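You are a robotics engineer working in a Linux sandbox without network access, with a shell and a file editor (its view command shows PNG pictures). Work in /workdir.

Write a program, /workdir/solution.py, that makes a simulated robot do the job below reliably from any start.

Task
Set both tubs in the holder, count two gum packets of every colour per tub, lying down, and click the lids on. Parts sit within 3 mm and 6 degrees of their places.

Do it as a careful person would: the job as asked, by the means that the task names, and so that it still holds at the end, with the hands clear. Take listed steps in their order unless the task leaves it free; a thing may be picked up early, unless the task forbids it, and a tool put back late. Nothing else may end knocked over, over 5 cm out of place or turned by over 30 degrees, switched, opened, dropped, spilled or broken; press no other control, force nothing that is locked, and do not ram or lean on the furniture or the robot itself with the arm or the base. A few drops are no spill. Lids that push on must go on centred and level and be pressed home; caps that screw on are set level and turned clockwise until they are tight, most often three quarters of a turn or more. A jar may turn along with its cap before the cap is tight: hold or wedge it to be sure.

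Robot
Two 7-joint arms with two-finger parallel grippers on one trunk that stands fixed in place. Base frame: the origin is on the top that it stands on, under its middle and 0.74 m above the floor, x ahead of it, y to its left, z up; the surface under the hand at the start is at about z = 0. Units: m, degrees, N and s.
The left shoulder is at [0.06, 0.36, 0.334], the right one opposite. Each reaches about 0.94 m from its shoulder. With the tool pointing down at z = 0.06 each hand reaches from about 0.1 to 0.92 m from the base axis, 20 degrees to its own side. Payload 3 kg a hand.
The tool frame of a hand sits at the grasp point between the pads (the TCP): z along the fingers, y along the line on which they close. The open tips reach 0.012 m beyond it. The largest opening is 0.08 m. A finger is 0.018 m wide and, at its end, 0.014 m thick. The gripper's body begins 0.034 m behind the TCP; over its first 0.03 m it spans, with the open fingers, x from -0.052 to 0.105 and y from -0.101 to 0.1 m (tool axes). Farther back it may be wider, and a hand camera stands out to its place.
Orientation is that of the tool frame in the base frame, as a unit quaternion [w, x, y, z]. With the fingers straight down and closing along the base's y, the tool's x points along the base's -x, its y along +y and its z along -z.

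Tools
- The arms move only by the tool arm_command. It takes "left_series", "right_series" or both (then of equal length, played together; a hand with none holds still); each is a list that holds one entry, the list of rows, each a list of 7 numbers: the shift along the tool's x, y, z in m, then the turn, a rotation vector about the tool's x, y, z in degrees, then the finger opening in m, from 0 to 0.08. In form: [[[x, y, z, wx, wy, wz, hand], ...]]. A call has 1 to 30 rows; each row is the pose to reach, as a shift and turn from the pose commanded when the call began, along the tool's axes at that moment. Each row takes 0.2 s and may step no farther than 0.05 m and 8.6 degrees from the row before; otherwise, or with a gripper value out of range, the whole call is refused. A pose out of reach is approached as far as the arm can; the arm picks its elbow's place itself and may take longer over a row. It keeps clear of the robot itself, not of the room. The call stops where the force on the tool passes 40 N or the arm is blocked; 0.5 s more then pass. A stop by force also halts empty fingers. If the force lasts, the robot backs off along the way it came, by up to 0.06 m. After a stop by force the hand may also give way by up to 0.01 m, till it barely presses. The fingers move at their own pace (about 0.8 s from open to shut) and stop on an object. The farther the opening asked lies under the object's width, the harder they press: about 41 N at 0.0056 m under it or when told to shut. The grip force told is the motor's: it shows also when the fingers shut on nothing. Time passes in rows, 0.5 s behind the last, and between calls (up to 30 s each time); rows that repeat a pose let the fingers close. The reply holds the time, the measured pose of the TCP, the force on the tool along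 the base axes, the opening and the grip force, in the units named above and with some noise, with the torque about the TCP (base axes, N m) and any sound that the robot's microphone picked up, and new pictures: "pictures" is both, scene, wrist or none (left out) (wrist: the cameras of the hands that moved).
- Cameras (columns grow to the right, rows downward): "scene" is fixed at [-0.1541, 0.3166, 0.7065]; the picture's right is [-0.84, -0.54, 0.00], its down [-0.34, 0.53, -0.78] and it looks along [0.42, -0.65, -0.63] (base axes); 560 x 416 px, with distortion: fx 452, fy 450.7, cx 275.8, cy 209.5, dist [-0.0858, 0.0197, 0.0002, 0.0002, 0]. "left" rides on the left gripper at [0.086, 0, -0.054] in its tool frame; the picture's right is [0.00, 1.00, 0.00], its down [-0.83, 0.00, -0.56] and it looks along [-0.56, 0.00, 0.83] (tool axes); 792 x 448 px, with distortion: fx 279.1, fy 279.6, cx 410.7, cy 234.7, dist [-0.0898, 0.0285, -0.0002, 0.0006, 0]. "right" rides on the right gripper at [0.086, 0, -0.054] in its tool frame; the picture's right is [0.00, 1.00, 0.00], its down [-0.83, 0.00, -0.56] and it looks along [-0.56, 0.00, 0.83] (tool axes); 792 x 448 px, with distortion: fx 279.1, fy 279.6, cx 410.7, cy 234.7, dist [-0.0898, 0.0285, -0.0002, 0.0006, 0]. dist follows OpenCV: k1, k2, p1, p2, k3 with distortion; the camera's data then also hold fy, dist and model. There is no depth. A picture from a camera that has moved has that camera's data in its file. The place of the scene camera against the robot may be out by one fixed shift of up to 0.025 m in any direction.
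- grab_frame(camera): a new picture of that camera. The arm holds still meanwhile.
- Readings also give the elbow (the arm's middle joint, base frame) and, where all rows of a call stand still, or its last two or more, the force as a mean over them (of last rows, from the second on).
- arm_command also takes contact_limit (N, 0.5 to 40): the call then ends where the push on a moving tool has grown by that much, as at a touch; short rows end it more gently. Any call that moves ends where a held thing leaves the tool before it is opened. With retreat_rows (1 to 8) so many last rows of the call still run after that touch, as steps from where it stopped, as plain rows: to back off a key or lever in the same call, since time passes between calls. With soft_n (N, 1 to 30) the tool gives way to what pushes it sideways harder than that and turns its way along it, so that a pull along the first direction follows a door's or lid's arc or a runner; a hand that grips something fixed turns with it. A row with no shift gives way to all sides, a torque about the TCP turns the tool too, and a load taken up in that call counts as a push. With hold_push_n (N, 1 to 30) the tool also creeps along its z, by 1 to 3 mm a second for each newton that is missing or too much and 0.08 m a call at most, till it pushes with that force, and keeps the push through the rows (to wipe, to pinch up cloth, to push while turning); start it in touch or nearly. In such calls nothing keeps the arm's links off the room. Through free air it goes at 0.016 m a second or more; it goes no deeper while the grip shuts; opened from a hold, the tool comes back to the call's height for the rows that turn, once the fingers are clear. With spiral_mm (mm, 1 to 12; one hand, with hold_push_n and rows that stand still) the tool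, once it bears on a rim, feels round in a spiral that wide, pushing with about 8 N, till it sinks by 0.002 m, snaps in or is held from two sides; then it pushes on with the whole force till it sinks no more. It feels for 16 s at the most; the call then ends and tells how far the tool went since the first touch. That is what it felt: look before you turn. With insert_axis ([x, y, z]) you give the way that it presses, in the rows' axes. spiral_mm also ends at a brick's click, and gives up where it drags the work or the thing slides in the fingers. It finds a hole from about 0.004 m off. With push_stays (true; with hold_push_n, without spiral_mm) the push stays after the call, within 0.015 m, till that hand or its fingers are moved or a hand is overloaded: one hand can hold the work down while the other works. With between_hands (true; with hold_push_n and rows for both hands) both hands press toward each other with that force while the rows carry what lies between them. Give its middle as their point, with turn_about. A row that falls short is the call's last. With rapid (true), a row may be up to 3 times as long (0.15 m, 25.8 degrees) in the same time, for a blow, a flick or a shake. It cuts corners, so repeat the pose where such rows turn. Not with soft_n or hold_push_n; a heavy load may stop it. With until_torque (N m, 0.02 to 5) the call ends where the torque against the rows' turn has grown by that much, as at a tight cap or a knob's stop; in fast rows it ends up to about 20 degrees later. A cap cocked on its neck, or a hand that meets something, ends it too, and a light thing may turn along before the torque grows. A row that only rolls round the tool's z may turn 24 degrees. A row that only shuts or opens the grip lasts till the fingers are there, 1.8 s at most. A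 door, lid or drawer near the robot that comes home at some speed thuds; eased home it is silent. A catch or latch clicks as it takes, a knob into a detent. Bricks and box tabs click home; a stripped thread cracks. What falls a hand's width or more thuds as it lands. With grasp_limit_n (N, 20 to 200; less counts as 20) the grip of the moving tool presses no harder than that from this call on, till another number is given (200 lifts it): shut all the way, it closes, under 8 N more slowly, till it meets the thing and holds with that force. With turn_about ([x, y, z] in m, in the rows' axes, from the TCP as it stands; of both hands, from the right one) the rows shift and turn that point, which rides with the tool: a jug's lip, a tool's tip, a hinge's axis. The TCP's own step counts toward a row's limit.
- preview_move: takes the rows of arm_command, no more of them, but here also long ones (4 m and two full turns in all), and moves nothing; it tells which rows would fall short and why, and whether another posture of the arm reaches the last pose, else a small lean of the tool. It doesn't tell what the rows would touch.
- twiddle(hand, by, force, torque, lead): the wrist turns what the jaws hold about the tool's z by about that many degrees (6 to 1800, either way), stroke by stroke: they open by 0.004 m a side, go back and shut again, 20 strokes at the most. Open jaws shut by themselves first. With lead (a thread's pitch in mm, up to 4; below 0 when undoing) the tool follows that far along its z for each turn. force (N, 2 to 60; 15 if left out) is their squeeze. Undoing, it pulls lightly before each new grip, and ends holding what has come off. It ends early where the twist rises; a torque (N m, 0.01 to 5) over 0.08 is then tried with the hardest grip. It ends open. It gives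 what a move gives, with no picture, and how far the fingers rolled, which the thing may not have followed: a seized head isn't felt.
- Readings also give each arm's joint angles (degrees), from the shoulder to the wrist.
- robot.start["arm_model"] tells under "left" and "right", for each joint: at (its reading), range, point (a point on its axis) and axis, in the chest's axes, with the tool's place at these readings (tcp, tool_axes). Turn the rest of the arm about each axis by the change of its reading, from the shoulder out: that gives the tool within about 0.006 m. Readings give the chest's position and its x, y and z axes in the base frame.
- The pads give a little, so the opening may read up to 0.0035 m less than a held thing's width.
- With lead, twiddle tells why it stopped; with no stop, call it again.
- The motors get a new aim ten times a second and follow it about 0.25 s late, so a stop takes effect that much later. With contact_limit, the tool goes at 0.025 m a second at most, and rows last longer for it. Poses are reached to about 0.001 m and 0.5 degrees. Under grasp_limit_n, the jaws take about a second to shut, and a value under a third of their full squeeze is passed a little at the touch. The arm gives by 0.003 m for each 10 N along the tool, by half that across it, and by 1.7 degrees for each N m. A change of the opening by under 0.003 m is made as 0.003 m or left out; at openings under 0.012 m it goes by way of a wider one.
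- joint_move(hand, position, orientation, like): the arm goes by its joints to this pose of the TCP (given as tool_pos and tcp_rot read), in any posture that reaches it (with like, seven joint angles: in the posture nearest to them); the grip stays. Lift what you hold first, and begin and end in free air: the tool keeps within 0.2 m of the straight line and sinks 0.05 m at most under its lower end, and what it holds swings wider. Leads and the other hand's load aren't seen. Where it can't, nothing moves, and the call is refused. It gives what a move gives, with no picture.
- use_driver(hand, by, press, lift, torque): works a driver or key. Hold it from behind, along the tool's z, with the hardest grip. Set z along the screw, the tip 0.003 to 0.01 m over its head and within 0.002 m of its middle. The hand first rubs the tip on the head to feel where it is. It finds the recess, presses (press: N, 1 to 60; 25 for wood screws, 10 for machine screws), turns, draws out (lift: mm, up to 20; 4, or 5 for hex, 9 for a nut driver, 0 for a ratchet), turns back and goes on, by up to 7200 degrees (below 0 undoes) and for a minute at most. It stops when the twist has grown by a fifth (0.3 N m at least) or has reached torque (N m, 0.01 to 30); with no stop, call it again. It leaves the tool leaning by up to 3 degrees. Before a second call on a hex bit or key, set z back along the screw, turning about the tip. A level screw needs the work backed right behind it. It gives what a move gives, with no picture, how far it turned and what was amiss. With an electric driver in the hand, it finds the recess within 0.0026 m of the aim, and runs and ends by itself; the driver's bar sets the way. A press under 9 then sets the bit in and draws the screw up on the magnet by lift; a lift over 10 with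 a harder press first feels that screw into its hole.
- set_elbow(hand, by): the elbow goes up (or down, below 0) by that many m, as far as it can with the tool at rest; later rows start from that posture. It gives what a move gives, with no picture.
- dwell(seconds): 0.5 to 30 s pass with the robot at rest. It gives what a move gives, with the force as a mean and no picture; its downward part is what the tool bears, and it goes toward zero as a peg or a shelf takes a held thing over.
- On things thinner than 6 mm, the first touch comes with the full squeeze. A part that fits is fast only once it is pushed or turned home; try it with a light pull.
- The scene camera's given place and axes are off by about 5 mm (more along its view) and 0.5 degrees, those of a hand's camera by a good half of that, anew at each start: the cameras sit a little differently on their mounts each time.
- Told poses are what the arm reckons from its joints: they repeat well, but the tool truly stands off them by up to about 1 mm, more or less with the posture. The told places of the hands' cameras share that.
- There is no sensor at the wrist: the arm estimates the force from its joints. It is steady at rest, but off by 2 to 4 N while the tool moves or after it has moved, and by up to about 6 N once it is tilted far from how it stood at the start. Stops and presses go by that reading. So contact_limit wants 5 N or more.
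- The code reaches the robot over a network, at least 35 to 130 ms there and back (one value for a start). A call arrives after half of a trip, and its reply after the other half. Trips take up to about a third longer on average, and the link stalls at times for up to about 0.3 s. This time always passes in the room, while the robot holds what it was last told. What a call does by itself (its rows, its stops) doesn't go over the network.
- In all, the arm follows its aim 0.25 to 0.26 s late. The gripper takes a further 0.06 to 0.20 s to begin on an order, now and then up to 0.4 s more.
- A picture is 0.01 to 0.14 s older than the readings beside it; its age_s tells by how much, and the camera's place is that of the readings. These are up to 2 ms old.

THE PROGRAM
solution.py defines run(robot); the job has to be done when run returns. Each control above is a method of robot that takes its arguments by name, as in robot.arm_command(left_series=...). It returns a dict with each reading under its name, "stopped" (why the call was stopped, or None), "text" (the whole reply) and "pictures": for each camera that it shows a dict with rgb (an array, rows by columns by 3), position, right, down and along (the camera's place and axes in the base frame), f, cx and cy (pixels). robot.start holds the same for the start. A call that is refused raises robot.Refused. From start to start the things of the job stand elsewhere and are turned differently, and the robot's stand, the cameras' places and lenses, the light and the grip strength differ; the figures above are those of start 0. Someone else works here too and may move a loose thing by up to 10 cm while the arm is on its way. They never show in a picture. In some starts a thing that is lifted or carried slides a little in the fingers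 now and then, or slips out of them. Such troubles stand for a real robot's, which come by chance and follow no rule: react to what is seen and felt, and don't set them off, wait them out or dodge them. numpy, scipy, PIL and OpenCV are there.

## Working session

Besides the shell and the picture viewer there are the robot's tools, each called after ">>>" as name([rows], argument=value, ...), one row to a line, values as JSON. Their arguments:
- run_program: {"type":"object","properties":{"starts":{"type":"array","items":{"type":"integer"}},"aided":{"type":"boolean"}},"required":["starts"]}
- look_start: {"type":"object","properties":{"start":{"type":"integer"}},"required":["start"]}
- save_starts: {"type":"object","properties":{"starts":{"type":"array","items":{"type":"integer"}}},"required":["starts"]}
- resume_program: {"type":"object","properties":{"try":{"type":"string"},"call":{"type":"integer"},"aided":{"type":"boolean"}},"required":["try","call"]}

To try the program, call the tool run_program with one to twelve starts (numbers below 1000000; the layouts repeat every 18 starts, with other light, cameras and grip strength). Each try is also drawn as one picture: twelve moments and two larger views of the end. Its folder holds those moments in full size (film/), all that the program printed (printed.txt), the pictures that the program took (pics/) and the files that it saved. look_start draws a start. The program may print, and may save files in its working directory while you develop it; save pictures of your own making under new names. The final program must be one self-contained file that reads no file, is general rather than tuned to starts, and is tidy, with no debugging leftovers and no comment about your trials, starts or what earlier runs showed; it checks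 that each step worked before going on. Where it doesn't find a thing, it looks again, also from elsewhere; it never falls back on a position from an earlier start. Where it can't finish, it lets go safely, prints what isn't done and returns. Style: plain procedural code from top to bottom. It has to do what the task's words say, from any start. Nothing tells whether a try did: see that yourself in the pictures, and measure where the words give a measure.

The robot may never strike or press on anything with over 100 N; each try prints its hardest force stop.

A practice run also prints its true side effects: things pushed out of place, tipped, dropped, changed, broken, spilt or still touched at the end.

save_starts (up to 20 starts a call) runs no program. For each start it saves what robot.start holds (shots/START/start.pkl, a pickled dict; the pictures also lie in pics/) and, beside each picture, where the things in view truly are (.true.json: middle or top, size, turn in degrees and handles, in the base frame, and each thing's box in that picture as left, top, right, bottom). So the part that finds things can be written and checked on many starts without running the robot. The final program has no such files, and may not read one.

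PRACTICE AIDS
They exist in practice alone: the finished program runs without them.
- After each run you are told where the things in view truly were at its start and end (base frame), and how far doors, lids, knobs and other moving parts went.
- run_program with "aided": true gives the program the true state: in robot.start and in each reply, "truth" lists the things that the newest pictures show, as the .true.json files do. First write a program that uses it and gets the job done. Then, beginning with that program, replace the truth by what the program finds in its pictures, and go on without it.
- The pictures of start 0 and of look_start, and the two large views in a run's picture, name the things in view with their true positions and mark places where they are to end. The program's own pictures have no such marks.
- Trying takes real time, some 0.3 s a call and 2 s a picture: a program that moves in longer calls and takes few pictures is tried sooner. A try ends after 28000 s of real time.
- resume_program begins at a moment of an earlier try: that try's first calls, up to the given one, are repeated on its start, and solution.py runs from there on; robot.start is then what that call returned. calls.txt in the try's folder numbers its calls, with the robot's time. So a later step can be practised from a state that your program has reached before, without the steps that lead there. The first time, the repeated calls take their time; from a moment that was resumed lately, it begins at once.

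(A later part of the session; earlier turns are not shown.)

```bash
cd /workdir && sed -n 1,340p dev/job.py
```

```text
# ---------------------------------------------------------------- moving

class Setback(Exception):
    """A step did not work as planned."""


def note(reply):
    for hand, arm in ARMS.items():
        w, *vector = reply[hand + "_tcp_rot"]
        arm["tool"] = moved(*reply[hand + "_tool_pos"])
        arm["tool"][:3, :3] = Rotation.from_quat([*vector, w]).as_matrix()
        arm.update(joints=np.array(reply[hand + "_joint angles"], float), opening=reply[hand + "_opening"], force=reply[hand + "_ft_force"])
        arm.setdefault("aim", arm["tool"])
    LINK["reply"] = reply


def width_fits(hand, width):
    return max(0.6 * width, width - 0.004) < ARMS[hand]["opening"] + 0.001 < width + 0.005


def check_load(hand):
    arm = ARMS[hand]
    if arm["load"] and ("held thing left" in str(LINK["reply"]["stopped"]) or not width_fits(hand, arm["load"]["width"])):
        thing, arm["load"] = arm["load"]["thing"], None
        thing.update(pose=None, near=arm["tool"])
        raise Setback(f"the {thing['kind']} is not in the {hand} hand")


def glide(hand, *stops, opening=None, step=0.03, rest=0, **options):
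    """Moves the tool in straight lines through the stops; tells whether it got to the last."""
    arm = ARMS[hand]
    arm["order"] = arm["order"] if opening is None else opening
    poses = []
    for start, end in zip((arm["aim"],) + stops, stops or (arm["aim"],)):
        change = difference(start, end)
        poses += between(start, end, int(max(norm(change[:3]) / 1000 / step, norm(change[3:]) / 6)) + 1)
    poses += poses[-1:] * rest
    for first in range(0, len(poses), 30):
        batch = poses[first:first + 30]
        rows = [[*(difference(arm["aim"], pose) / (1000, 1000, 1000, 1, 1, 1)).tolist(), arm["order"]] for pose in batch]
        note(LINK["robot"].arm_command(**{hand + "_series": [rows]}, **options))
        short = (LINK["reply"]["stopped"] or "out of reach" in LINK["reply"]["text"] or "hold_push_n" in options
                 or apart(arm["tool"], batch[-1]) > 0.004)
        arm["aim"] = arm["tool"] if short else batch[-1]
        check_load(hand)
        if short:
            return False
    return True


def go(hand, *stops, **options):
    if not glide(hand, *stops, **options):
        raise Setback(f"the {hand} hand was held up")


def hop(hand, joints):
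    """One move by the joints; tells whether the robot took it. A posture that it refuses is tried with the elbow swung."""
    arm, tool = ARMS[hand], link_frames(hand, joints)[-1][0]
    *vector, w = Rotation.from_matrix(tool[:3, :3]).as_quat().tolist()
    swung = postures(hand, tool, joints[6] + np.arange(-40, 41, 8))
    swung = sorted((other for other in swung if 5 < abs(other - joints).max() < 60
                    and arm_room(hand, other, obstacles(), ARMS[OTHER[hand]]["joints"])[0] > 0.005), key=lambda other: norm(other - joints))
    for like in [joints] + swung[:4]:
        try:
            note(LINK["robot"].joint_move(hand=hand, position=tool[:3, 3].tolist(), orientation=[w, *vector], like=like.tolist()))
        except LINK["robot"].Refused:
            continue
        arm["aim"] = arm["tool"] if LINK["reply"]["stopped"] else tool
        check_load(hand)
        if LINK["reply"]["stopped"]:
            raise Setback(f"the {hand} arm was held up")
        return True
    arm["refused"].append(np.array([arm["joints"], joints]))
    return False


def travel(hand, joints):
    """Brings the arm to this posture, with the other one out of the way."""
    arm = ARMS[hand]
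    if norm(difference(arm["tool"], link_frames(hand, joints)[-1][0])) < 6 and abs(arm["joints"] - joints).max() < 25:
        return
    if joints is not PARKED:
        travel(OTHER[hand], PARKED)
    for _ in range(3):
        route = plan_route(hand, joints)
        if route is None:
            break
        if all(hop(hand, via) for via in route):
            return
    arm["barred"].append(joints)
    raise Setback(f"the {hand} arm has no clear way")


def rise(hand, height=HOVER):
    """Lifts the hand straight up; near an arm's foot it also backs away from it."""
    tool = ARMS[hand]["aim"]
    if tool[2, 3] < height - 0.005:
        ways = [[ready, moved(z=height - hover[2, 3]) @ hover] for _, (hover, ready, _) in approaches(tool)]
        ways = [way[1:] if height - tool[2, 3] < READY else way for way in ways]
        glide(hand, *max(ways, key=lambda way: min(tool_room(way[-1:], ARMS[hand]["opening"], MAST_BOXES)[0], 0.01)))


def lower(hand, tool, limit=7):
    """Goes down slowly till the load touches; gives how far above this pose that is."""
    for _ in range(2):
        glide(hand, moved(z=-0.004) @ tool, step=0.003, contact_limit=limit)
        height = ARMS[hand]["tool"][2, 3] - tool[2, 3]
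        if height < 0.003:
            break
    return height


def feel_down(hand, above, below, shifts):
    """Goes down; where something is in the way, it tries again at the next of the shifts. Gives the one that was free, or None."""
    for shift in shifts:
        go(hand, shift @ above, rest=1)
        if glide(hand, shift @ below, step=0.005, rest=1, contact_limit=8):
            return shift
        above = moved(z=ARMS[hand]["tool"][2, 3] + 0.006 - below[2, 3]) @ below
        go(hand, shift @ above)
    return None


def feel_round(hand, force, width):
    """Presses the load down, feeling in a spiral for the place where it sinks."""
    glide(hand, rest=2, hold_push_n=force, spiral_mm=width, insert_axis=(-ARMS[hand]["aim"][2, :3]).tolist())


def clicked():
    return "snap" in str(LINK["reply"].get("heard"))


def let_go(hand, opening):
    ARMS[hand]["load"] = None
    glide(hand, opening=opening, rest=1)


# ---------------------------------------------------------------- looking

def snap(hand, opening=None):
    glide(hand, opening=opening, rest=1, pictures="wrist")
    arm = ARMS[hand]
    arm["aim"] = arm["tool"]
    return make_view(hand, LINK["reply"]["pictures"][hand], arm["tool"], arm["opening"])


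def look(hand, opening=None):
    return bare(snap(hand, opening))


def survey(x, pitch):
    """Pictures of the whole table from high up."""
    views = []
    for hand, y in (("left", 0.68), ("left", 0.42), ("left", 0.14), ("right", -0.12), ("right", -0.4), ("right", -0.68)):
        joints, cost = best_posture(hand, [down(0.44, 0, pitch, x=x, y=y)], obstacles())
        if np.isfinite(cost):
            travel(hand, joints)
            views.append(snap(hand, 0.08))
    for hand in HANDS:
        if hand not in MOUNT:
            calibrate(hand, views)
    return [bare(view) for view in views]


def around(pose, reach=0.15):
    return pose[0, 3] - reach, pose[0, 3] + reach, pose[1, 3] - reach, pose[1, 3] + reach


def is_other(thing, pose):
    """Whether a thing that shows at this pose is another one of the kind, which is known already."""
    gap = 0.015 if thing["kind"] in PACKETS else 0.04
    return any(other["kind"] == thing["kind"] and apart(other["pose"], pose) < gap for other in all_but(thing))


def masked(views, things):
    return [without(view, [solid(thing) for thing in things], 1) for view in views]


def large_things(*ignored):
    return [thing for thing in all_but(*ignored) if thing["kind"] not in PACKETS]


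def refit(thing, views, freedom=ON_TABLE, near=False):
    """Brings the thing's pose up to date from these views; tells whether they show it. near: it has just been seen there."""
    model, packet = MODELS[thing["kind"]], thing["kind"] in PACKETS
    plain = not packet and stands(thing["pose"])
    views = masked(views, large_things(thing)) if plain else views
    needed = model["close"] * (0.6 if near else 1)
    pose, support = fit_outline(views, thing["pose"], model["outlines"], freedom, (10, 5, 2))
    if support < 0.7 and not near and plain:
        for found in find(views, thing["kind"], around(thing["pose"])):
            other, better = fit_outline(views, found["pose"], model["outlines"], reaches=(4, 2))
            if better > support + 0.1 and not is_other(thing, other):
                pose, support = turned_like(other, thing["pose"]), better
    if support >= needed:
        place(thing, pose)
    return support >= needed


def views_from(looks):
    for hand, joints in looks:
        try:
            travel(hand, joints)
        except Setback:
            continue
        yield snap(hand, 0.08)


def close_views(spot, count=3):
    """Views of a spot from near by, from one side after another."""
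    return (bare(view) for view in views_from(plan_looks(spot)[:count]))


def confirm(thing):
    return any(refit(thing, [view]) for view in close_views(thing["pose"], 2))


def tune(hand, holder):
    """Settles the camera's mount, and where the holder stands as this arm reckons."""
    looks = sorted(plan_looks(holder["pose"], [hand])[:5], key=lambda look: look[1][6])
    views = list(views_from(looks))
    if len(views) > 1:
        seen = calibrate_finely(hand, views, holder["pose"], [solid(thing) for thing in large_things(holder)])
        if not holder.get("tuned"):
            holder.update(pose=seen, tuned=True)
        ARMS[hand]["offset"] = seen @ inv(holder["pose"])


def read_rack(rack, least=1):
    """Finds the rack's exact pose and the colours of the packets in it, from at least so many views."""
    THINGS[:] = [thing for thing in THINGS if thing.get("on") is not rack]
    views = []
    for view in close_views(rack["pose"]):
        if refit(rack, [view]):
            views.append(view)
            colours = [colour_at(views, rack["pose"] @ slot) for slot in SLOTS]
            if all(colours) and len(views) >= least:
                break
    if views:
        THINGS.extend({"kind": colour, "pose": rack["pose"] @ slot, "on": rack} for colour, slot in zip(colours, SLOTS) if colour)
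    return bool(views)


def wall_at(x):
    return moved(x + 0.3, 0, 0.5), np.array([0.3, 2, 1])


def find_everything():
    views = []
    for x, pitch in SURVEYS:
        views += survey(x, pitch)
        THINGS.clear()
        spare = {}
        for kind, count in (("card", 2), ("rack", 2), ("holder", 1), ("lid", 2), ("tub", 2)):
            found = find(masked(views, THINGS), kind)
            THINGS.extend(found[:count])
            spare[kind] = found[count:]
        wall = max([solid(card)[:, 0].max() for card in things_of("card")], default=WORK_AREA[1])
        FIXED[:] = clutter(masked(views, THINGS)) + [wall_at(wall)]
        for tub in things_of("tub"):
            while not confirm(tub):
                if not spare["tub"]:
                    THINGS[:] = all_but(tub)
                    break
                tub.update(spare["tub"].pop(0))
        if len(things_of("rack", "holder", "lid", "tub")) == 7 and confirm(*things_of("holder")):
            holder, = things_of("holder")
            holder["pose"] = turned_like(holder["pose"], frame("z", 90))
            for hand in sorted(HANDS, key=hand_change):
                tune(hand, holder)
            if all(read_rack(rack) for rack in things_of("rack")):
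                if any(len(things_of(colour)) != 4 for colour in ROW):
                    for rack in things_of("rack"):
                        read_rack(rack, 3)
                return
    raise Setback("not all the parts are to be seen")


def colour_of(packet):
    return packet["kind"].split()[-1]


def find_again(thing):
    """Looks for a thing that is not where it was, from near by and then from high up.
    A packet that left the hand near a tub and is nowhere outside lies in that tub."""
    near, packet = thing["near"], thing["kind"] in PACKETS
    kinds = (colour_of(thing), "flat " + colour_of(thing)) if packet else (thing["kind"],)
    thing["on"] = None
    for way in (None,) + SURVEYS:
        views = survey(*way) if way else list(close_views(near, 5))
        views = masked(views, [other for other in all_but(thing) if other["kind"] not in BEDS.get(kinds[0], ())])
        found = [found for kind in kinds for found in find(views, kind, around(near, 0.35 if way else 0.2), kind != "rack")] if views else []
        for guess in sorted(found, key=lambda guess: -guess["sure"])[:3]:
            thing.update(guess, pose=levelled(guess["pose"]) if stands(guess["pose"]) else guess["pose"])
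            if not is_other(thing, guess["pose"]) and (read_rack if thing["kind"] == "rack" else confirm)(thing):
                return
            thing["pose"] = None
    THINGS[:] = [other for other in THINGS if other is not thing]
    tubs = [tub for tub in things_of("tub") if packet and "goal" in tub and near[2, 3] > 0.03 and apart(tub["pose"], near) < 0.1]
    if not tubs:
        raise Setback(f"a {thing['kind']} is lost")
    min(tubs, key=lambda tub: apart(tub["pose"], near))["packets"].append(colour_of(thing))


# ---------------------------------------------------------------- taking and moving things

def lose(thing):
    THINGS[:] = [other for other in THINGS if other.get("on") is not thing]
    thing.update(pose=None, near=thing["pose"])
    raise Setback(f"a {thing['kind']} is not where it was")


def sight(thing, views, near):
    """Checks the thing's pose from the hand that is to take it."""
    before, rack = thing["pose"], thing.get("on")
    rack_seen = rack and (near or refit(rack, views))
    if not refit(thing, views, SIDEWAYS if thing["kind"] in ROW else ON_TABLE, near):
        if rack and not rack_seen:
            lose(rack)
        if not rack or colour_at(views, thing["pose"]) != thing["kind"] and apart(before, thing["pose"]) < 0.012:
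            lose(thing)
    change = difference(before, thing["pose"])
    if norm(change[:3]) > 12 or norm(change[3:]) > 12:
        thing.update(failed=[], unsure=True)
        raise Setback(f"a {thing['kind']} has been moved")


def come_down(way):
    """Brings the fingers to just above the planned grip, and gives that grip's pose as the camera has it."""
    thing, hand, grip = way["thing"], way["hand"], way["grip"]
    thing.setdefault("failed", []).append(way["name"])
    travel(hand, way["joints"])
    sight(thing, [look(hand, grip["opening"])], near=False)
    go(hand, moved(z=READY) @ thing["pose"] @ grip["tool"])
    sight(thing, [look(hand)], near=True)
    tool = thing["pose"] @ grip["tool"]
    if tool_room([tool], grip["opening"], obstacles(thing))[0] < 0:
        raise Setback(f"there is no room at the {thing['kind']}")
```

```bash
cd /workdir && sed -n 341,700p dev/job.py
```

```text
    return tool


def shut(hand, thing, grip):
    glide(hand, opening=0)
    if not width_fits(hand, grip["width"]):
        glide(hand, opening=grip["opening"])
        lose(thing)


def touch_down(hand, tool, lift):
    """Lowers the hand till the fingertips touch, as they are to at this pose; then lifts it by so much."""
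    go(hand, moved(z=0.012) @ tool, step=0.006, rest=1, contact_limit=8)
    if glide(hand, moved(z=-0.008) @ tool, step=0.002, contact_limit=6) or ARMS[hand]["tool"][2, 3] > tool[2, 3] + 0.005:
        raise Setback("the fingertips did not touch as planned")
    glide(hand, moved(z=lift) @ ARMS[hand]["aim"])


def take(way):
    thing, hand, grip = way["thing"], way["hand"], way["grip"]
    tool = come_down(way)
    if grip["sink"]:
        touch_down(hand, moved(z=-grip["sink"]) @ tool, 0.001)
    else:
        go(hand, moved(z=0.022) @ tool, tool, step=0.006, rest=1, contact_limit=8)
    shut(hand, thing, grip)
    ARMS[hand]["load"] = {"thing": thing, "hold": grip["hold"], "width": grip["width"]}
    thing.update(pose=None, on=None, failed=[])
    go(hand, moved(z=0.012) @ tool, step=0.006)
    rise(hand, max(HOVER, tool[2, 3] + 0.05))


def bring_over(hand, goal):
    """Carries the load to above the goal; gives the pose that it is to take there, as this arm reckons."""
    arm, load = ARMS[hand], ARMS[hand]["load"]
    for _ in range(4):
        way, barred = plan_put(hand, load["thing"], load["hold"], goal), len(arm["barred"])
        if not np.isfinite(way["cost"]):
            break
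        try:
            travel(hand, way["joints"])
        except Setback:
            if len(arm["barred"]) > barred and arm["load"]:
                continue
            raise
        return arm["offset"] @ goal["pose"] @ frame("z", way["turn"])
    raise Setback(f"the {load['thing']['kind']} can't be brought to its place")


def set_down(hand, pose, opening):
    """Puts the load on the bare table."""
    thing, hold = ARMS[hand]["load"]["thing"], ARMS[hand]["load"]["hold"]
    tool = bring_over(hand, on_table(pose, opening)) @ inv(hold)
    go(hand, moved(z=0.04) @ tool)
    lower(hand, tool, 6)
    let_go(hand, opening)
    thing.update(pose=pose, unsure=True)
    rise(hand)


def shift(way):
    """Moves a thing to another place on the table."""
    thing, hand, grip = way["thing"], way["hand"], way["grip"]
    if not slides(thing):
        take(way)
        return set_down(hand, way["to"], grip["opening"])
    tool = come_down(way)
    touch_down(hand, tool, 0.001 if grip["width"] else -0.0025)
    start, end, level = thing["pose"], way["to"] @ grip["tool"], ARMS[hand]["aim"]
    if grip["width"]:
        shut(hand, thing, grip)
    glide(hand, moved(z=level[2, 3] - end[2, 3]) @ end, step=0.004 if grip["width"] else 0.002, rest=1, contact_limit=20)
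    glide(hand, opening=grip["opening"])
    reached = ARMS[hand]["tool"] @ inv(tool) @ start
    place(thing, levelled(reached))
    rise(hand)
    refit(thing, [look(hand)])
    thing.update(failed=[], slid=thing.get("slid", np.eye(4)) @ inv(start) @ thing["pose"])


def unload():
    """Sets whatever the hands hold on a free place of the table."""
    for hand, arm in ARMS.items():
        if arm["load"]:
            thing, hold, opening = arm["load"]["thing"], arm["load"]["hold"], min(arm["load"]["width"] + 0.02, 0.08)
            spots = (spot for spot in free_places(thing, arm["tool"]) if plan_put(hand, thing, hold, on_table(spot, opening))["cost"] < 8)
            spot = next(spots, None)
            if spot is None:
                raise Setback(f"there is no place for the {thing['kind']}")
            set_down(hand, spot, opening)


def fetch(kinds, goals):
    """Takes a thing of the first of these kinds that can be brought to one of the goals, first moving it if it is hard to get at."""
    for kind in dict.fromkeys(kinds):
        things = [thing for thing in things_of(kind) if "goal" not in thing]
        for _ in range(4):
            for thing in things:
                if thing.pop("unsure", False) and kind in PACKETS and not thing.get("on"):
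                    refit(thing, list(close_views(thing["pose"], 4)))
            way = plan_delivery(things, goals, EASY)
            easing = None if way else next(filter(None, (plan_easing(thing, goals) for thing in things)), None)
            if not easing:
                break
            shift(easing)
        way = way or plan_delivery(things, goals, HARD)
        if way:
            take(way)
            return way["hand"], way["thing"], way["goal"]
    for thing in THINGS:
        thing["failed"] = []
    raise Setback(f"no {kinds[0]} can be reached")


def keep_trying(step, *details):
    """Does a step. After a setback the hands come clear and get free, what has strayed is found, and the step starts anew."""
    for attempt in range(7):
        try:
            for hand in HANDS if attempt else ():
                rise(hand, HOVER + 0.01)
            unload()
            for thing in [thing for thing in THINGS if thing["pose"] is None]:
                find_again(thing)
            step(*details)
            return True
        except Setback as setback:
            print("Setback:", setback)
    return False


# ---------------------------------------------------------------- the steps of the job

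def seat_tub():
    holder, = things_of("holder")
    filled = [tub["goal"]["pocket"] for tub in things_of("tub") if "goal" in tub]
    goals = [{"pose": holder["pose"] @ POCKETS[k], "pocket": k, "touches": [holder], "opening": 0.08, "hover": 0.15} for k in (0, 1) if k not in filled]
    hand, tub, goal = fetch(["tub"], goals)
    tool = bring_over(hand, goal) @ inv(ARMS[hand]["load"]["hold"])
    look(hand)
    lift = 0.045
    for along, across in POCKET_TRIES:
        target = moved(*goal["pose"][:3, :2] @ (along, across) / 1000) @ tool
        go(hand, moved(z=lift) @ target, rest=2)
        height = lower(hand, target)
        if not 0.004 < height < 0.016:
            break
        lift = height + 0.008
        go(hand, moved(z=0.008) @ ARMS[hand]["aim"])
    if height > 0.004:
        raise Setback("the tub does not go into its pocket")
    let_go(hand, 0.08)
    tub.update(pose=goal["pose"], goal=goal, packets=[], row=0)
    rise(hand, 0.16)
    look(hand)


def missing(tub):
    """The colours that the tub still lacks, in the order in which they go in."""
    colours = list(FILLING)
    for colour in tub["packets"]:
        if colour in colours:
            colours.remove(colour)
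    return colours


def pass_rim(hand, above, below, shifts):
    shift = feel_down(hand, above, below, shifts)
    if shift is None:
        raise Setback("the packet does not go into the tub")
    return shift


def join_row(hand, tub, tool):
    """Lowers a packet into the tub on its long edge, and with it pushes those that are there along to make the row."""
    def aside(along=0.0, across=0.0, up=0.0):
        """A shift in mm. The hand leans as it goes along, which keeps the fingers off the rim."""
        return middle @ frame("y", -SWING * along, np.array([along, across, up]) / 1000) @ inv(middle)

    arm, middle = ARMS[hand], ARMS[hand]["offset"] @ tub["pose"] @ moved(z=PACKET_LIFT)
    tool = aside(up=10 * norm(tool[:2, 2])) @ tool
    guess, *strokes = STROKES[tub["row"]]
    entry = clear_entry(look(hand), arm["offset"] @ tub["pose"], guess) if tub["row"] else guess
    past_rim = pass_rim(hand, aside(entry, 0, 64) @ tool, aside(entry, 0, 42) @ tool, [aside(0, mm) for mm in (0, 2.5, -2.5, 5, -5)])
    glide(hand, past_rim @ aside(entry, 0, 20) @ tool, step=0.005, rest=1, contact_limit=8)
    tool = moved(*(arm["aim"] - arm["tool"])[:2, 3]) @ past_rim @ tool
    entries = [aside(mm) for mm in entry + np.array([0, 1.5, -1.5, 3, -3, 5, -5, 8, -8]) if abs(mm) < 9]
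    if feel_down(hand, moved(z=max(arm["aim"][2, 3] - tool[2, 3], 0.018)) @ tool, tool, entries) is not None:
        for stroke in strokes:
            glide(hand, aside(stroke) @ tool, step=0.003, contact_limit=12)
        side = np.clip(difference(middle, arm["aim"] @ inv(tool) @ middle)[0], -5.3, 5.3)
        glide(hand, aside(side) @ tool, aside(side, 0, 2) @ tool, step=0.003, rest=1, contact_limit=12)
        tub["row"] += 1


def lay_on_top(hand, tub, tool):
    """Lowers a packet that is held flat onto those that are in the tub."""
    shifts = [moved(*tub["pose"][:3, 1] * mm / 1000) for mm in (0, 3, -3, 6, -6, 9, -9)]
    past_rim = pass_rim(hand, moved(z=0.064) @ tool, moved(z=0.042) @ tool, shifts)
    glide(hand, past_rim @ moved(z=0.025) @ tool, step=0.003, rest=1, contact_limit=8)


def add_packet(tub):
    """Brings the tub the next packet that it lacks. Those that have fallen flat go in last."""
    if not missing(tub):
        return
    goal = {"pose": tub["pose"] @ frame("z", 90, (0, 0, PACKET_LIFT)), "touches": things_of("holder", "tub"), "opening": 0.012, "hover": 0.125}
    hand, packet, goal = fetch(missing(tub) + ["flat " + colour for colour in missing(tub)], [goal])
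    arm, load = ARMS[hand], ARMS[hand]["load"]
    tool = bring_over(hand, goal) @ inv(load["hold"])
    (lay_on_top if packet["kind"] in FLAT else join_row)(hand, tub, tool)
    let_go(hand, load["width"] + 0.004)
    THINGS[:] = [thing for thing in THINGS if thing is not packet]
    tub["packets"].append(colour_of(packet))
    go(hand, moved(z=0.012) @ arm["aim"], moved(z=0.125 - tool[2, 3]) @ tool, step=0.02)
    look(hand, 0.028)


def measure_hold(hand):
    """Sees how far the lid has slid and tipped between the pads; gives its pose in the hand."""
    view, hold = look(hand), ARMS[hand]["load"]["hold"]
    pose, support = fit_outline([view], view["tool"] @ hold, MODELS["lid"]["outlines"], (8, 0.5, 2, 0, 3, 0), (16, 8, 4, 2))
    return hold @ nudge(difference(view["tool"] @ hold, pose) * (1, 0, 0, 0, 1, 0)) if support > 0.3 else hold


def press_home(hand):
    """Presses down in small steps till there is a click or the push is firm; tells whether it clicked."""
    for _ in range(8):
        if clicked() or ARMS[hand]["force"][2] > 18:
            break
        glide(hand, moved(z=-0.0015) @ ARMS[hand]["aim"], rest=2)
    return clicked()


def press_lid(hand, seat):
    """Presses on the middle of a lid with the shut fingertips; tells whether it is home."""
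    tips = moved(*seat[:3, 3] + (0, 0, 0.0275) - ARMS[hand]["aim"][:3, 3]) @ ARMS[hand]["aim"]
    go(hand, moved(z=0.02) @ tips, opening=0, rest=5)
    glide(hand, moved(z=-0.004) @ tips, step=0.002, contact_limit=5)
    return press_home(hand) or ARMS[hand]["tool"][2, 3] < tips[2, 3] + 0.002


def put_lid(goals):
    """Sets a lid on a tub and pushes it in as far as the hand that holds it can; also tells whether it clicked."""
    hand, lid, goal = fetch(["lid"], goals)
    seat = bring_over(hand, goal)
    tool = seat @ inv(measure_hold(hand))
    for along in (0, 0.003, -0.003):
        target = moved(*seat[:3, 0] * along) @ tool
        go(hand, moved(z=0.018) @ target, rest=2)
        glide(hand, moved(z=-0.002) @ target, step=0.002, contact_limit=6)
        home = clicked() or ARMS[hand]["tool"][2, 3] < tool[2, 3] + 0.004 and press_home(hand)
        if not home and ARMS[hand]["tool"][2, 3] > tool[2, 3] + 0.002:
            feel_round(hand, 16, 4)
            home = clicked()
        if home or ARMS[hand]["tool"][2, 3] < tool[2, 3] + 0.002:
            let_go(hand, 0.08)
            lid["pose"] = goal["pose"]
            go(hand, moved(z=0.04) @ tool)
            return hand, lid, goal, home
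        go(hand, moved(z=0.014) @ ARMS[hand]["aim"])
    raise Setback("the lid does not go on")


def reach_resting_lid(goals):
    """Brings a hand over a lid that lies in its seat already, if there is one."""
    for lid, goal in ((lid, goal) for lid in things_of("lid") for goal in goals if "goal" not in lid):
        change = difference(goal["pose"], turned_like(lid["pose"], goal["pose"]))
        way = norm(change[:3]) < 5 and norm(change[3:]) < 5 and plan_pick(lid, plain_grips("lid"), HARD, lambda hand, grip: 0)
        if way:
            travel(way["hand"], way["joints"])
            return way["hand"], lid, goal, False
    return None


def close_tub():
    tubs = [tub for tub in things_of("tub") if not missing(tub) and not tub.get("closed")]
    goals = [{"pose": tub["pose"] @ LID_ON_TUB, "tub": tub, "touches": things_of("holder", "tub"), "opening": 0.08, "hover": 0.135} for tub in tubs]
    hand, lid, goal, home = reach_resting_lid(goals) or put_lid(goals)
    home = press_lid(hand, ARMS[hand]["offset"] @ goal["pose"]) or home
    rise(hand, 0.15)
    look(hand, 0.08)
    if not home:
        lose(lid)
    lid.update(pose=goal["pose"], goal=goal)
    goal["tub"]["closed"] = True


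def tidy_rack(rack):
    """Slides a rack back that had to be moved far."""
    for _ in range(4):
        home = rack["pose"] @ inv(rack.get("slid", np.eye(4)))
        change = difference(home, rack["pose"])
        if norm(change[:3]) < 40 and norm(change[3:]) < 24:
            return
        way = next(filter(None, (plan_shift(rack, pose) for pose in between(rack["pose"], home, 4)[:0:-1])), None)
        if way:
            shift(way)
    raise Setback("a rack can't be slid back")


def do_job():
    """Gives what could not be done."""
    for hand, arm in ARMS.items():
        x, _, z = arm["aim"][:3, 3]
        raised = moved(z=max(0.42 - z, 0)) @ arm["aim"]
        glide(hand, raised, moved(x=min(0.48 - x, 0)) @ raised)
    FIXED[:] = [wall_at(0.6), (moved(0.6, 0, 0.14), np.array([0.35, 2, 0.14]))]
    if not keep_trying(find_everything):
        return ["the parts were not all found; nothing is packed"]
    if not (keep_trying(seat_tub) and keep_trying(seat_tub)):
        return ["a tub is not in the holder; nothing is packed"]
    for tub in things_of("tub"):
        while missing(tub) and keep_trying(add_packet, tub):
            pass
    undone = [f"a {colour} packet is missing from a tub" for tub in things_of("tub") for colour in missing(tub)]
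    undone += ["a lid is not on" for tub in things_of("tub") if missing(tub) or not keep_trying(close_tub)]
    return undone + ["a rack is out of place" for rack in things_of("rack") if not keep_trying(tidy_rack, rack)]


def run(robot):
    LINK["robot"] = robot
    note(robot.start)
    undone = do_job()
    keep_trying(unload)
    for hand in HANDS:
        let_go(hand, 0.08)
        keep_trying(travel, hand, PARKED)
    print("Not done: " + "; ".join(undone) if undone else "Both tubs are filled and closed.")
```

```bash
cd /workdir && cat dev/debug.py; cat dev/lg; cat dev/ld.py; cat dev/ed.py; tail -5 solution.py
```

```text
# ================================================================ development only
import pickle, time, sys, os, traceback
_LOG = open("log.txt", "w"); _REC = open("rec.pkl", "wb"); _VIEWS = open("views.pkl", "wb")
_D = {"calls": 0, "pics": 0, "truth": None, "t0": time.time(), "setbacks": []}
np.set_printoptions(precision=4, suppress=True, linewidth=200)
def log(*a): print(*a, file=_LOG, flush=True)
def _p(T):
    if T is None: return "None"
    return "(%.4f %.4f %.4f y%.1f)" % (*T[:3, 3], np.degrees(np.arctan2(T[1, 0], T[0, 0])) % 180)
def _true(kind, T):
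    key = "packet" if kind in PACKETS else kind
    c = [t for t in _D["truth"] or [] if key in t["name"].split()[-1]]
    if not c or T is None: return ""
    mid = apply(T, (0, 0, MODELS[kind]["size"][2] / 2))
    t = min(c, key=lambda t: norm(mid - t["centre"]))
    return "err[%.1f %.1f %.1f mm %.1f deg tilt %s]" % (*((mid - t["centre"]) * 1000), (np.degrees(np.arctan2(T[1, 0], T[0, 0])) - t["yaw"] + 90) % 180 - 90, t.get("tilt"))
class _Proxy:
    def __init__(s, r): s.r = r; s.Refused = r.Refused; s.start = r.start; s.keep("start", {}, r.start)
    def keep(s, name, kw, r):
        r = dict(r); pics = r.get("pictures") or {}
        r["pictures"] = {k: {**p, "rgb": cv2.imencode(".png", p["rgb"])[1]} for k, p in pics.items()}
        pickle.dump((name, kw, r), _REC); _REC.flush()
        if pics and r.get("truth"): _D["truth"] = r["truth"]
    def __getattr__(s, name):
        def call(**kw):
            f = sys._getframe(1); who = []
            while f and len(who) < 2:
                if f.f_code.co_name not in ("glide", "go", "call", "wrapped", "look", "<genexpr>", "<listcomp>"): who.append(f.f_code.co_name)
                f = f.f_back
            _D["calls"] += 1
            try: r = getattr(s.r, name)(**kw)
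            except s.Refused as e:
                log(_D["calls"], name, "REFUSED", *((kw["hand"], np.round(kw["position"], 3), np.round(kw["like"]).tolist()) if name == "joint_move" else (e,))); pickle.dump((name, kw, str(e)), _REC); raise
            s.keep(name, kw, r)
            h = kw.get("hand") or ("left" if "left_series" in kw else "right")
            extra = {k[:40]: str(v)[:90] for k, v in r.items() if k not in ("text", "t", "pictures", "truth", "stopped", "chest position", "chest axes", "head pan, tilt") and not k.startswith(("left_", "right_", "stopped", "left joints allow", "right joints allow"))}
            off = "" if name != "joint_move" else "like-off %.0f" % abs(np.array(kw["like"]) - r[h + "_joint angles"]).max()
            log(_D["calls"], "t%.0f" % r["t"], "<".join(who), name[:5], h[0], r[h + "_tool_pos"], "F", r[h + "_ft_force"], "op", r[h + "_opening"],
                np.round(r[h + "_joint angles"]).astype(int).tolist(), off, ("STOP " + r["stopped"][:110]) if r["stopped"] else "", extra or "")
            return r
        return call
def _wrap(name, after=None, before=None):
    f = globals()[name]
    def wrapped(*a, **k):
        t = time.process_time(); b = before and before(*a, **k); r = f(*a, **k)
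        if after: after(r, time.process_time() - t, b, *a, **k)
        return r
    globals()[name] = wrapped
def _snap(v, dt, b, hand, *a):
    _D["pics"] += 1; v["id"] = _D["calls"]
    load = ARMS[hand]["load"]; f = sys._getframe(2); who = []
    while f and len(who) < 5: who.append(f.f_code.co_name); f = f.f_back
    pickle.dump({"id": v["id"], "hand": hand, "tool": v["tool"], "opening": v["opening"], "who": who, "mount": dict(MOUNT), "table": dict(TABLE_TONE), "fixed": list(FIXED),
                 "things": [{"kind": t["kind"], "pose": t["pose"], "on": bool(t.get("on")), "packets": list(t.get("packets", []))} for t in THINGS],
                 "load": load and {"kind": load["thing"]["kind"], "hold": load["hold"]}}, _VIEWS); _VIEWS.flush()
    if "close_tub" in who[:4] and "find_again" not in who and _D["truth"]: log("     lids", [(t["name"][-3:], t["centre"], t["yaw"], t.get("tilt")) for t in _D["truth"] if t["name"][-3:] in ("lid", "tub") and norm(np.array(t["centre"][:2]) - v["tool"][:2, 3]) < 0.05])
    if "add_packet" in who[:3] and not load and "find_again" not in who and "come_down" not in who and _D["truth"]:
        for tub in things_of("tub"):
            I = inv(tub["pose"]); P = [(apply(I, t["centre"]) * 1000, t) for t in _D["truth"] if "packet" in t["name"]]
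            log("     in tub", sorted((round(p[0]), round(p[1]), round(p[2]), round((t["yaw"] - np.degrees(np.arctan2(I[0, 1], I[0, 0]))) % 180 - 90), t.get("tilt")) for p, t in P if abs(p[0]) < 40 and abs(p[1]) < 30 and p[2] < 70))
    if load and _D["truth"]: log("     hold", _true(load["thing"]["kind"], v["tool"] @ load["hold"]))
_wrap("snap", _snap)
_wrap("fit_outline", lambda r, *a, **k: _D.__setitem__("sup", _D.get("sup", []) + [round(r[1], 2)]))
def _refit(r, dt, b, thing, views, *a, **k):
    log("     refit", thing["kind"], r, _D["sup"], _p(thing["pose"]), "moved %.1f" % (1000 * apart(b, thing["pose"])), _true(thing["kind"], thing["pose"]), "%.1fs" % dt)
_wrap("refit", _refit, lambda thing, *a, **k: (_D.__setitem__("sup", []), thing["pose"])[1])
def _way(w): return w and (w["thing"]["kind"], _p(w["thing"]["pose"]), w["name"], round(w["cost"], 1), _p(w.get("to")))
_wrap("come_down", None, lambda w: log("== come_down", _way(w)))
_wrap("plan_easing", lambda r, dt, *a: log("== easing", _way(r), "%.0fs" % dt))
_wrap("plan_route", lambda r, dt, *a: (dt > 1.5 or r is None) and log("     route", r and len(r), "%.1fs" % dt, ARMS[a[1]]["joints"], a[2]))
_wrap("tune", lambda r, dt, b, hand, holder: log("== tune", hand, b, "->", difference(np.eye(4), MOUNT[hand]), _p(ARMS[hand]["offset"] @ holder["pose"]), "%.1fs" % dt), lambda hand, holder: difference(np.eye(4), MOUNT[hand]))
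_wrap("find_everything", lambda *a: [log("  ", t["kind"], _p(t["pose"]), round(t.get("sure", 0), 2)) for t in THINGS])
for _n in ("seat_tub", "add_packet", "close_tub", "find_again", "set_down", "tidy_rack"):
    _wrap(_n, None, lambda *a, n=_n: log("=====", n, *[x for x in a if isinstance(x, str)]))
_wrap("clear_entry", lambda r, dt, b, v, p, g: log("     entry %.1f -> %.1f" % (g, r)))
_wrap("measure_hold", lambda r, dt, b, hand: log("     lid hold", difference(ARMS[hand]["load"]["hold"], r), _D["sup"], _true("lid", ARMS[hand]["tool"] @ r)), lambda hand: _D.__setitem__("sup", []))
_print = print
def print(*a, **k):
    if k: return _print(*a, **k)
    _print("!!!!!", *a, file=_LOG, flush=True)
    if a[0] == "Setback:":
        _D["setbacks"].append("%d %s" % (_D["calls"], a[1]))
        if len(_D["setbacks"]) > MAX_SETBACKS: raise KeyboardInterrupt
    else: _print(*a)
MAX_SETBACKS = 14
_run = run
def run(robot):
    try: _run(_Proxy(robot))
    except BaseException:
        log(traceback.format_exc()); _print(traceback.format_exc()[-300:])
    _print("calls", _D["calls"], "pics", _D["pics"], "real %.0fs cpu %.0fs" % (time.time() - _D["t0"], time.process_time()), "setbacks", len(_D["setbacks"]), _D["setbacks"][:4])
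#!/bin/bash
# lg run from to : log lines between call numbers
awk -v a=$2 -v b=$3 '/^[0-9]+ /{n=$1} n>=a && n<=b' /workdir/runs/$1/log.txt | sed -E "s/np.float64//g; s/stopped in row ([0-9]+) \((left|right) hand\): /r\1 /; s/ arm_c / /; s/the force on the tool changed by as much as was asked.{0,40}/touch /" | cut -c1-${4:-210}
import sys,warnings,time,os; sys.path.insert(0,'/workdir/dev')
from u import load,proj,ray,ortho,survey,truth,shots,show,mont,pickle,glob,json
for f in ('head','geo','kin1','see','plan','job'):
    if os.path.exists(f'/workdir/dev/{f}.py'): exec(compile(open(f'/workdir/dev/{f}.py').read(),f'/workdir/dev/{f}.py','exec'))
np.set_printoptions(precision=3,suppress=True,linewidth=170)
def sviews(i):
    out=[]
    for h,p,pos,q,j in pickle.load(open(glob.glob(f'/workdir/runs/00[45]_start{i}/log.pkl')[0],'rb')):
        T=moved(*pos); T[:3,:3]=Rotation.from_quat([*q[1:],q[0]]).as_matrix(); v=make_view(h,p,T,0.08); v['rgb']=p['rgb']; out.append(v)
    for h in HANDS: calibrate(h,out)
    return [without_hand(v) for v in out]
def xyy(T): return '(%.4f %.4f %5.1f)'%(T[0,3],T[1,3],np.degrees(np.arctan2(T[1,0],T[0,0]))%180)
def pic(v):
    im=v['rgb'][:,:,::-1].copy(); im[np.isnan(v['tone'][...,0])]//=2; return im
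def draw(im,v,T,shape,col=(0,255,0),s=1):
    P=apply(T,shape); h=cv2.convexHull(bearings(v,P).astype(np.float32),returnPoints=False)[:,0]
    Q=np.concatenate([np.linspace(P[i],P[j],10) for i,j in zip(h,np.roll(h,-1))])
    cv2.polylines(im,[(((pixels(v,Q)+.5)*s-.5)*8).astype(np.int32)],True,col,1,cv2.LINE_AA,3)
def stream(f):
    with open(f,'rb') as h:
        while True:
            try: yield pickle.load(h)
            except EOFError: return
class Run:
    def __init__(s,name):
        s.dir=glob.glob(f'/workdir/runs/{name}')[0]; s.rec=list(stream(s.dir+'/rec.pkl')); s.meta={m['id']:m for m in stream(s.dir+'/views.pkl')}
        last=s.meta[max(s.meta)]; s.mount,s.table=last['mount'],last['table']
    def view(s,i,mask=True):
        m=s.meta[i]; r=s.rec[i][2]; p=dict(r['pictures'][m['hand']]); p['rgb']=cv2.imdecode(p['rgb'],1)
        UNBENT.clear(); MOUNT.update(s.mount); TABLE_TONE.update(s.table)
        v=make_view(m['hand'],p,m['tool'],m['opening']); v=bare(v) if mask else v
        v.update(rgb=p['rgb'],truth=r.get('truth'),meta=m,id=i); return v
    def ids(s,*who): return [i for i,m in s.meta.items() if all(w in m['who'] for w in who)]
    def show(s,ids,out='v/a.png',cols=3,scale=0.7,crop=None,things=False):
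        ims=[]
        for i in ids:
            v=s.view(i); im=v['rgb'][:,:,::-1].copy()
            if crop: x0,y0,x1,y1=crop
            else: x0,y0,x1,y1=0,0,792,448
            im=cv2.resize(im,None,fx=scale,fy=scale,interpolation=cv2.INTER_CUBIC if scale>1 else cv2.INTER_AREA)
            if things:
                L=v['meta']['load']
                for t in v['meta']['things']+([{'kind':L['kind'],'pose':v['tool']@L['hold']}] if L else []):
                    if t['pose'] is not None and apart(t['pose'],v['tool'])<0.25: draw(im,v,t['pose'],MODELS[t['kind']]['outlines'][0][0],s=scale)
            im=im[int(y0*scale):int(y1*scale),int(x0*scale):int(x1*scale)].copy()
            cv2.putText(im,str(i),(5,15),0,0.5,(0,255,255),1); ims.append(im)
        mont(ims,out,cols)
def tpose(t):
    if 'packet' in t['name']: return frame('z',t['yaw'],(*t['centre'][:2],t['centre'][2]-0.0105))
    return frame('z',t['yaw'],(*t['centre'][:2],t['centre'][2]-0.033))
def zoom(v,centre,half,s,shapes=(),label=''):
    c=pixels(v,centre).astype(int); im=cv2.resize(v['rgb'][:,:,::-1],None,fx=s,fy=s,interpolation=cv2.INTER_CUBIC)
    for T,shape,col in shapes: draw(im,v,T,shape,col,s)
    im=cv2.copyMakeBorder(im,*[half*s]*4,cv2.BORDER_CONSTANT); c=c.clip(0,(791,447))
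    im=im[c[1]*s:(c[1]+2*half)*s,c[0]*s:(c[0]+2*half)*s].copy(); cv2.putText(im,f"{v['id']} {label}",(5,15),0,0.5,(0,255,255),1); return im
def sub(f,a,b):
    s=open(f).read(); assert s.count(a)==1,(f,a,s.count(a)); open(f,'w').write(s.replace(a,b))
def cut(f,a,b,new):
    s=open(f).read(); i=s.index(a); j=s.index(b,i) if b else len(s); open(f,'w').write(s[:i]+new+s[j:])
P='dev/plan.py'; J='dev/job.py'; G='dev/geo.py'; S='dev/see.py'; D='dev/debug.py'
            log("     lies", [(t["centre"], t["yaw"], t.get("tilt")) for t in LINK["reply"]["truth"] if t["name"].endswith(kind)])
            check_load(hand)
    return _bring(hand, goal)
_wrap("find_again", lambda r, dt, b, t: log("== found", t["kind"], _p(t["pose"]), "tilt %.0f" % np.degrees(np.arccos(min(t["pose"][2, 2], 1))), "%.2f" % t.get("sure"), _true(t["kind"], t["pose"]), "%.0fs" % dt))
DROPPED = "lid" if int(time.time() * 1000) % 2 else "tub"
```

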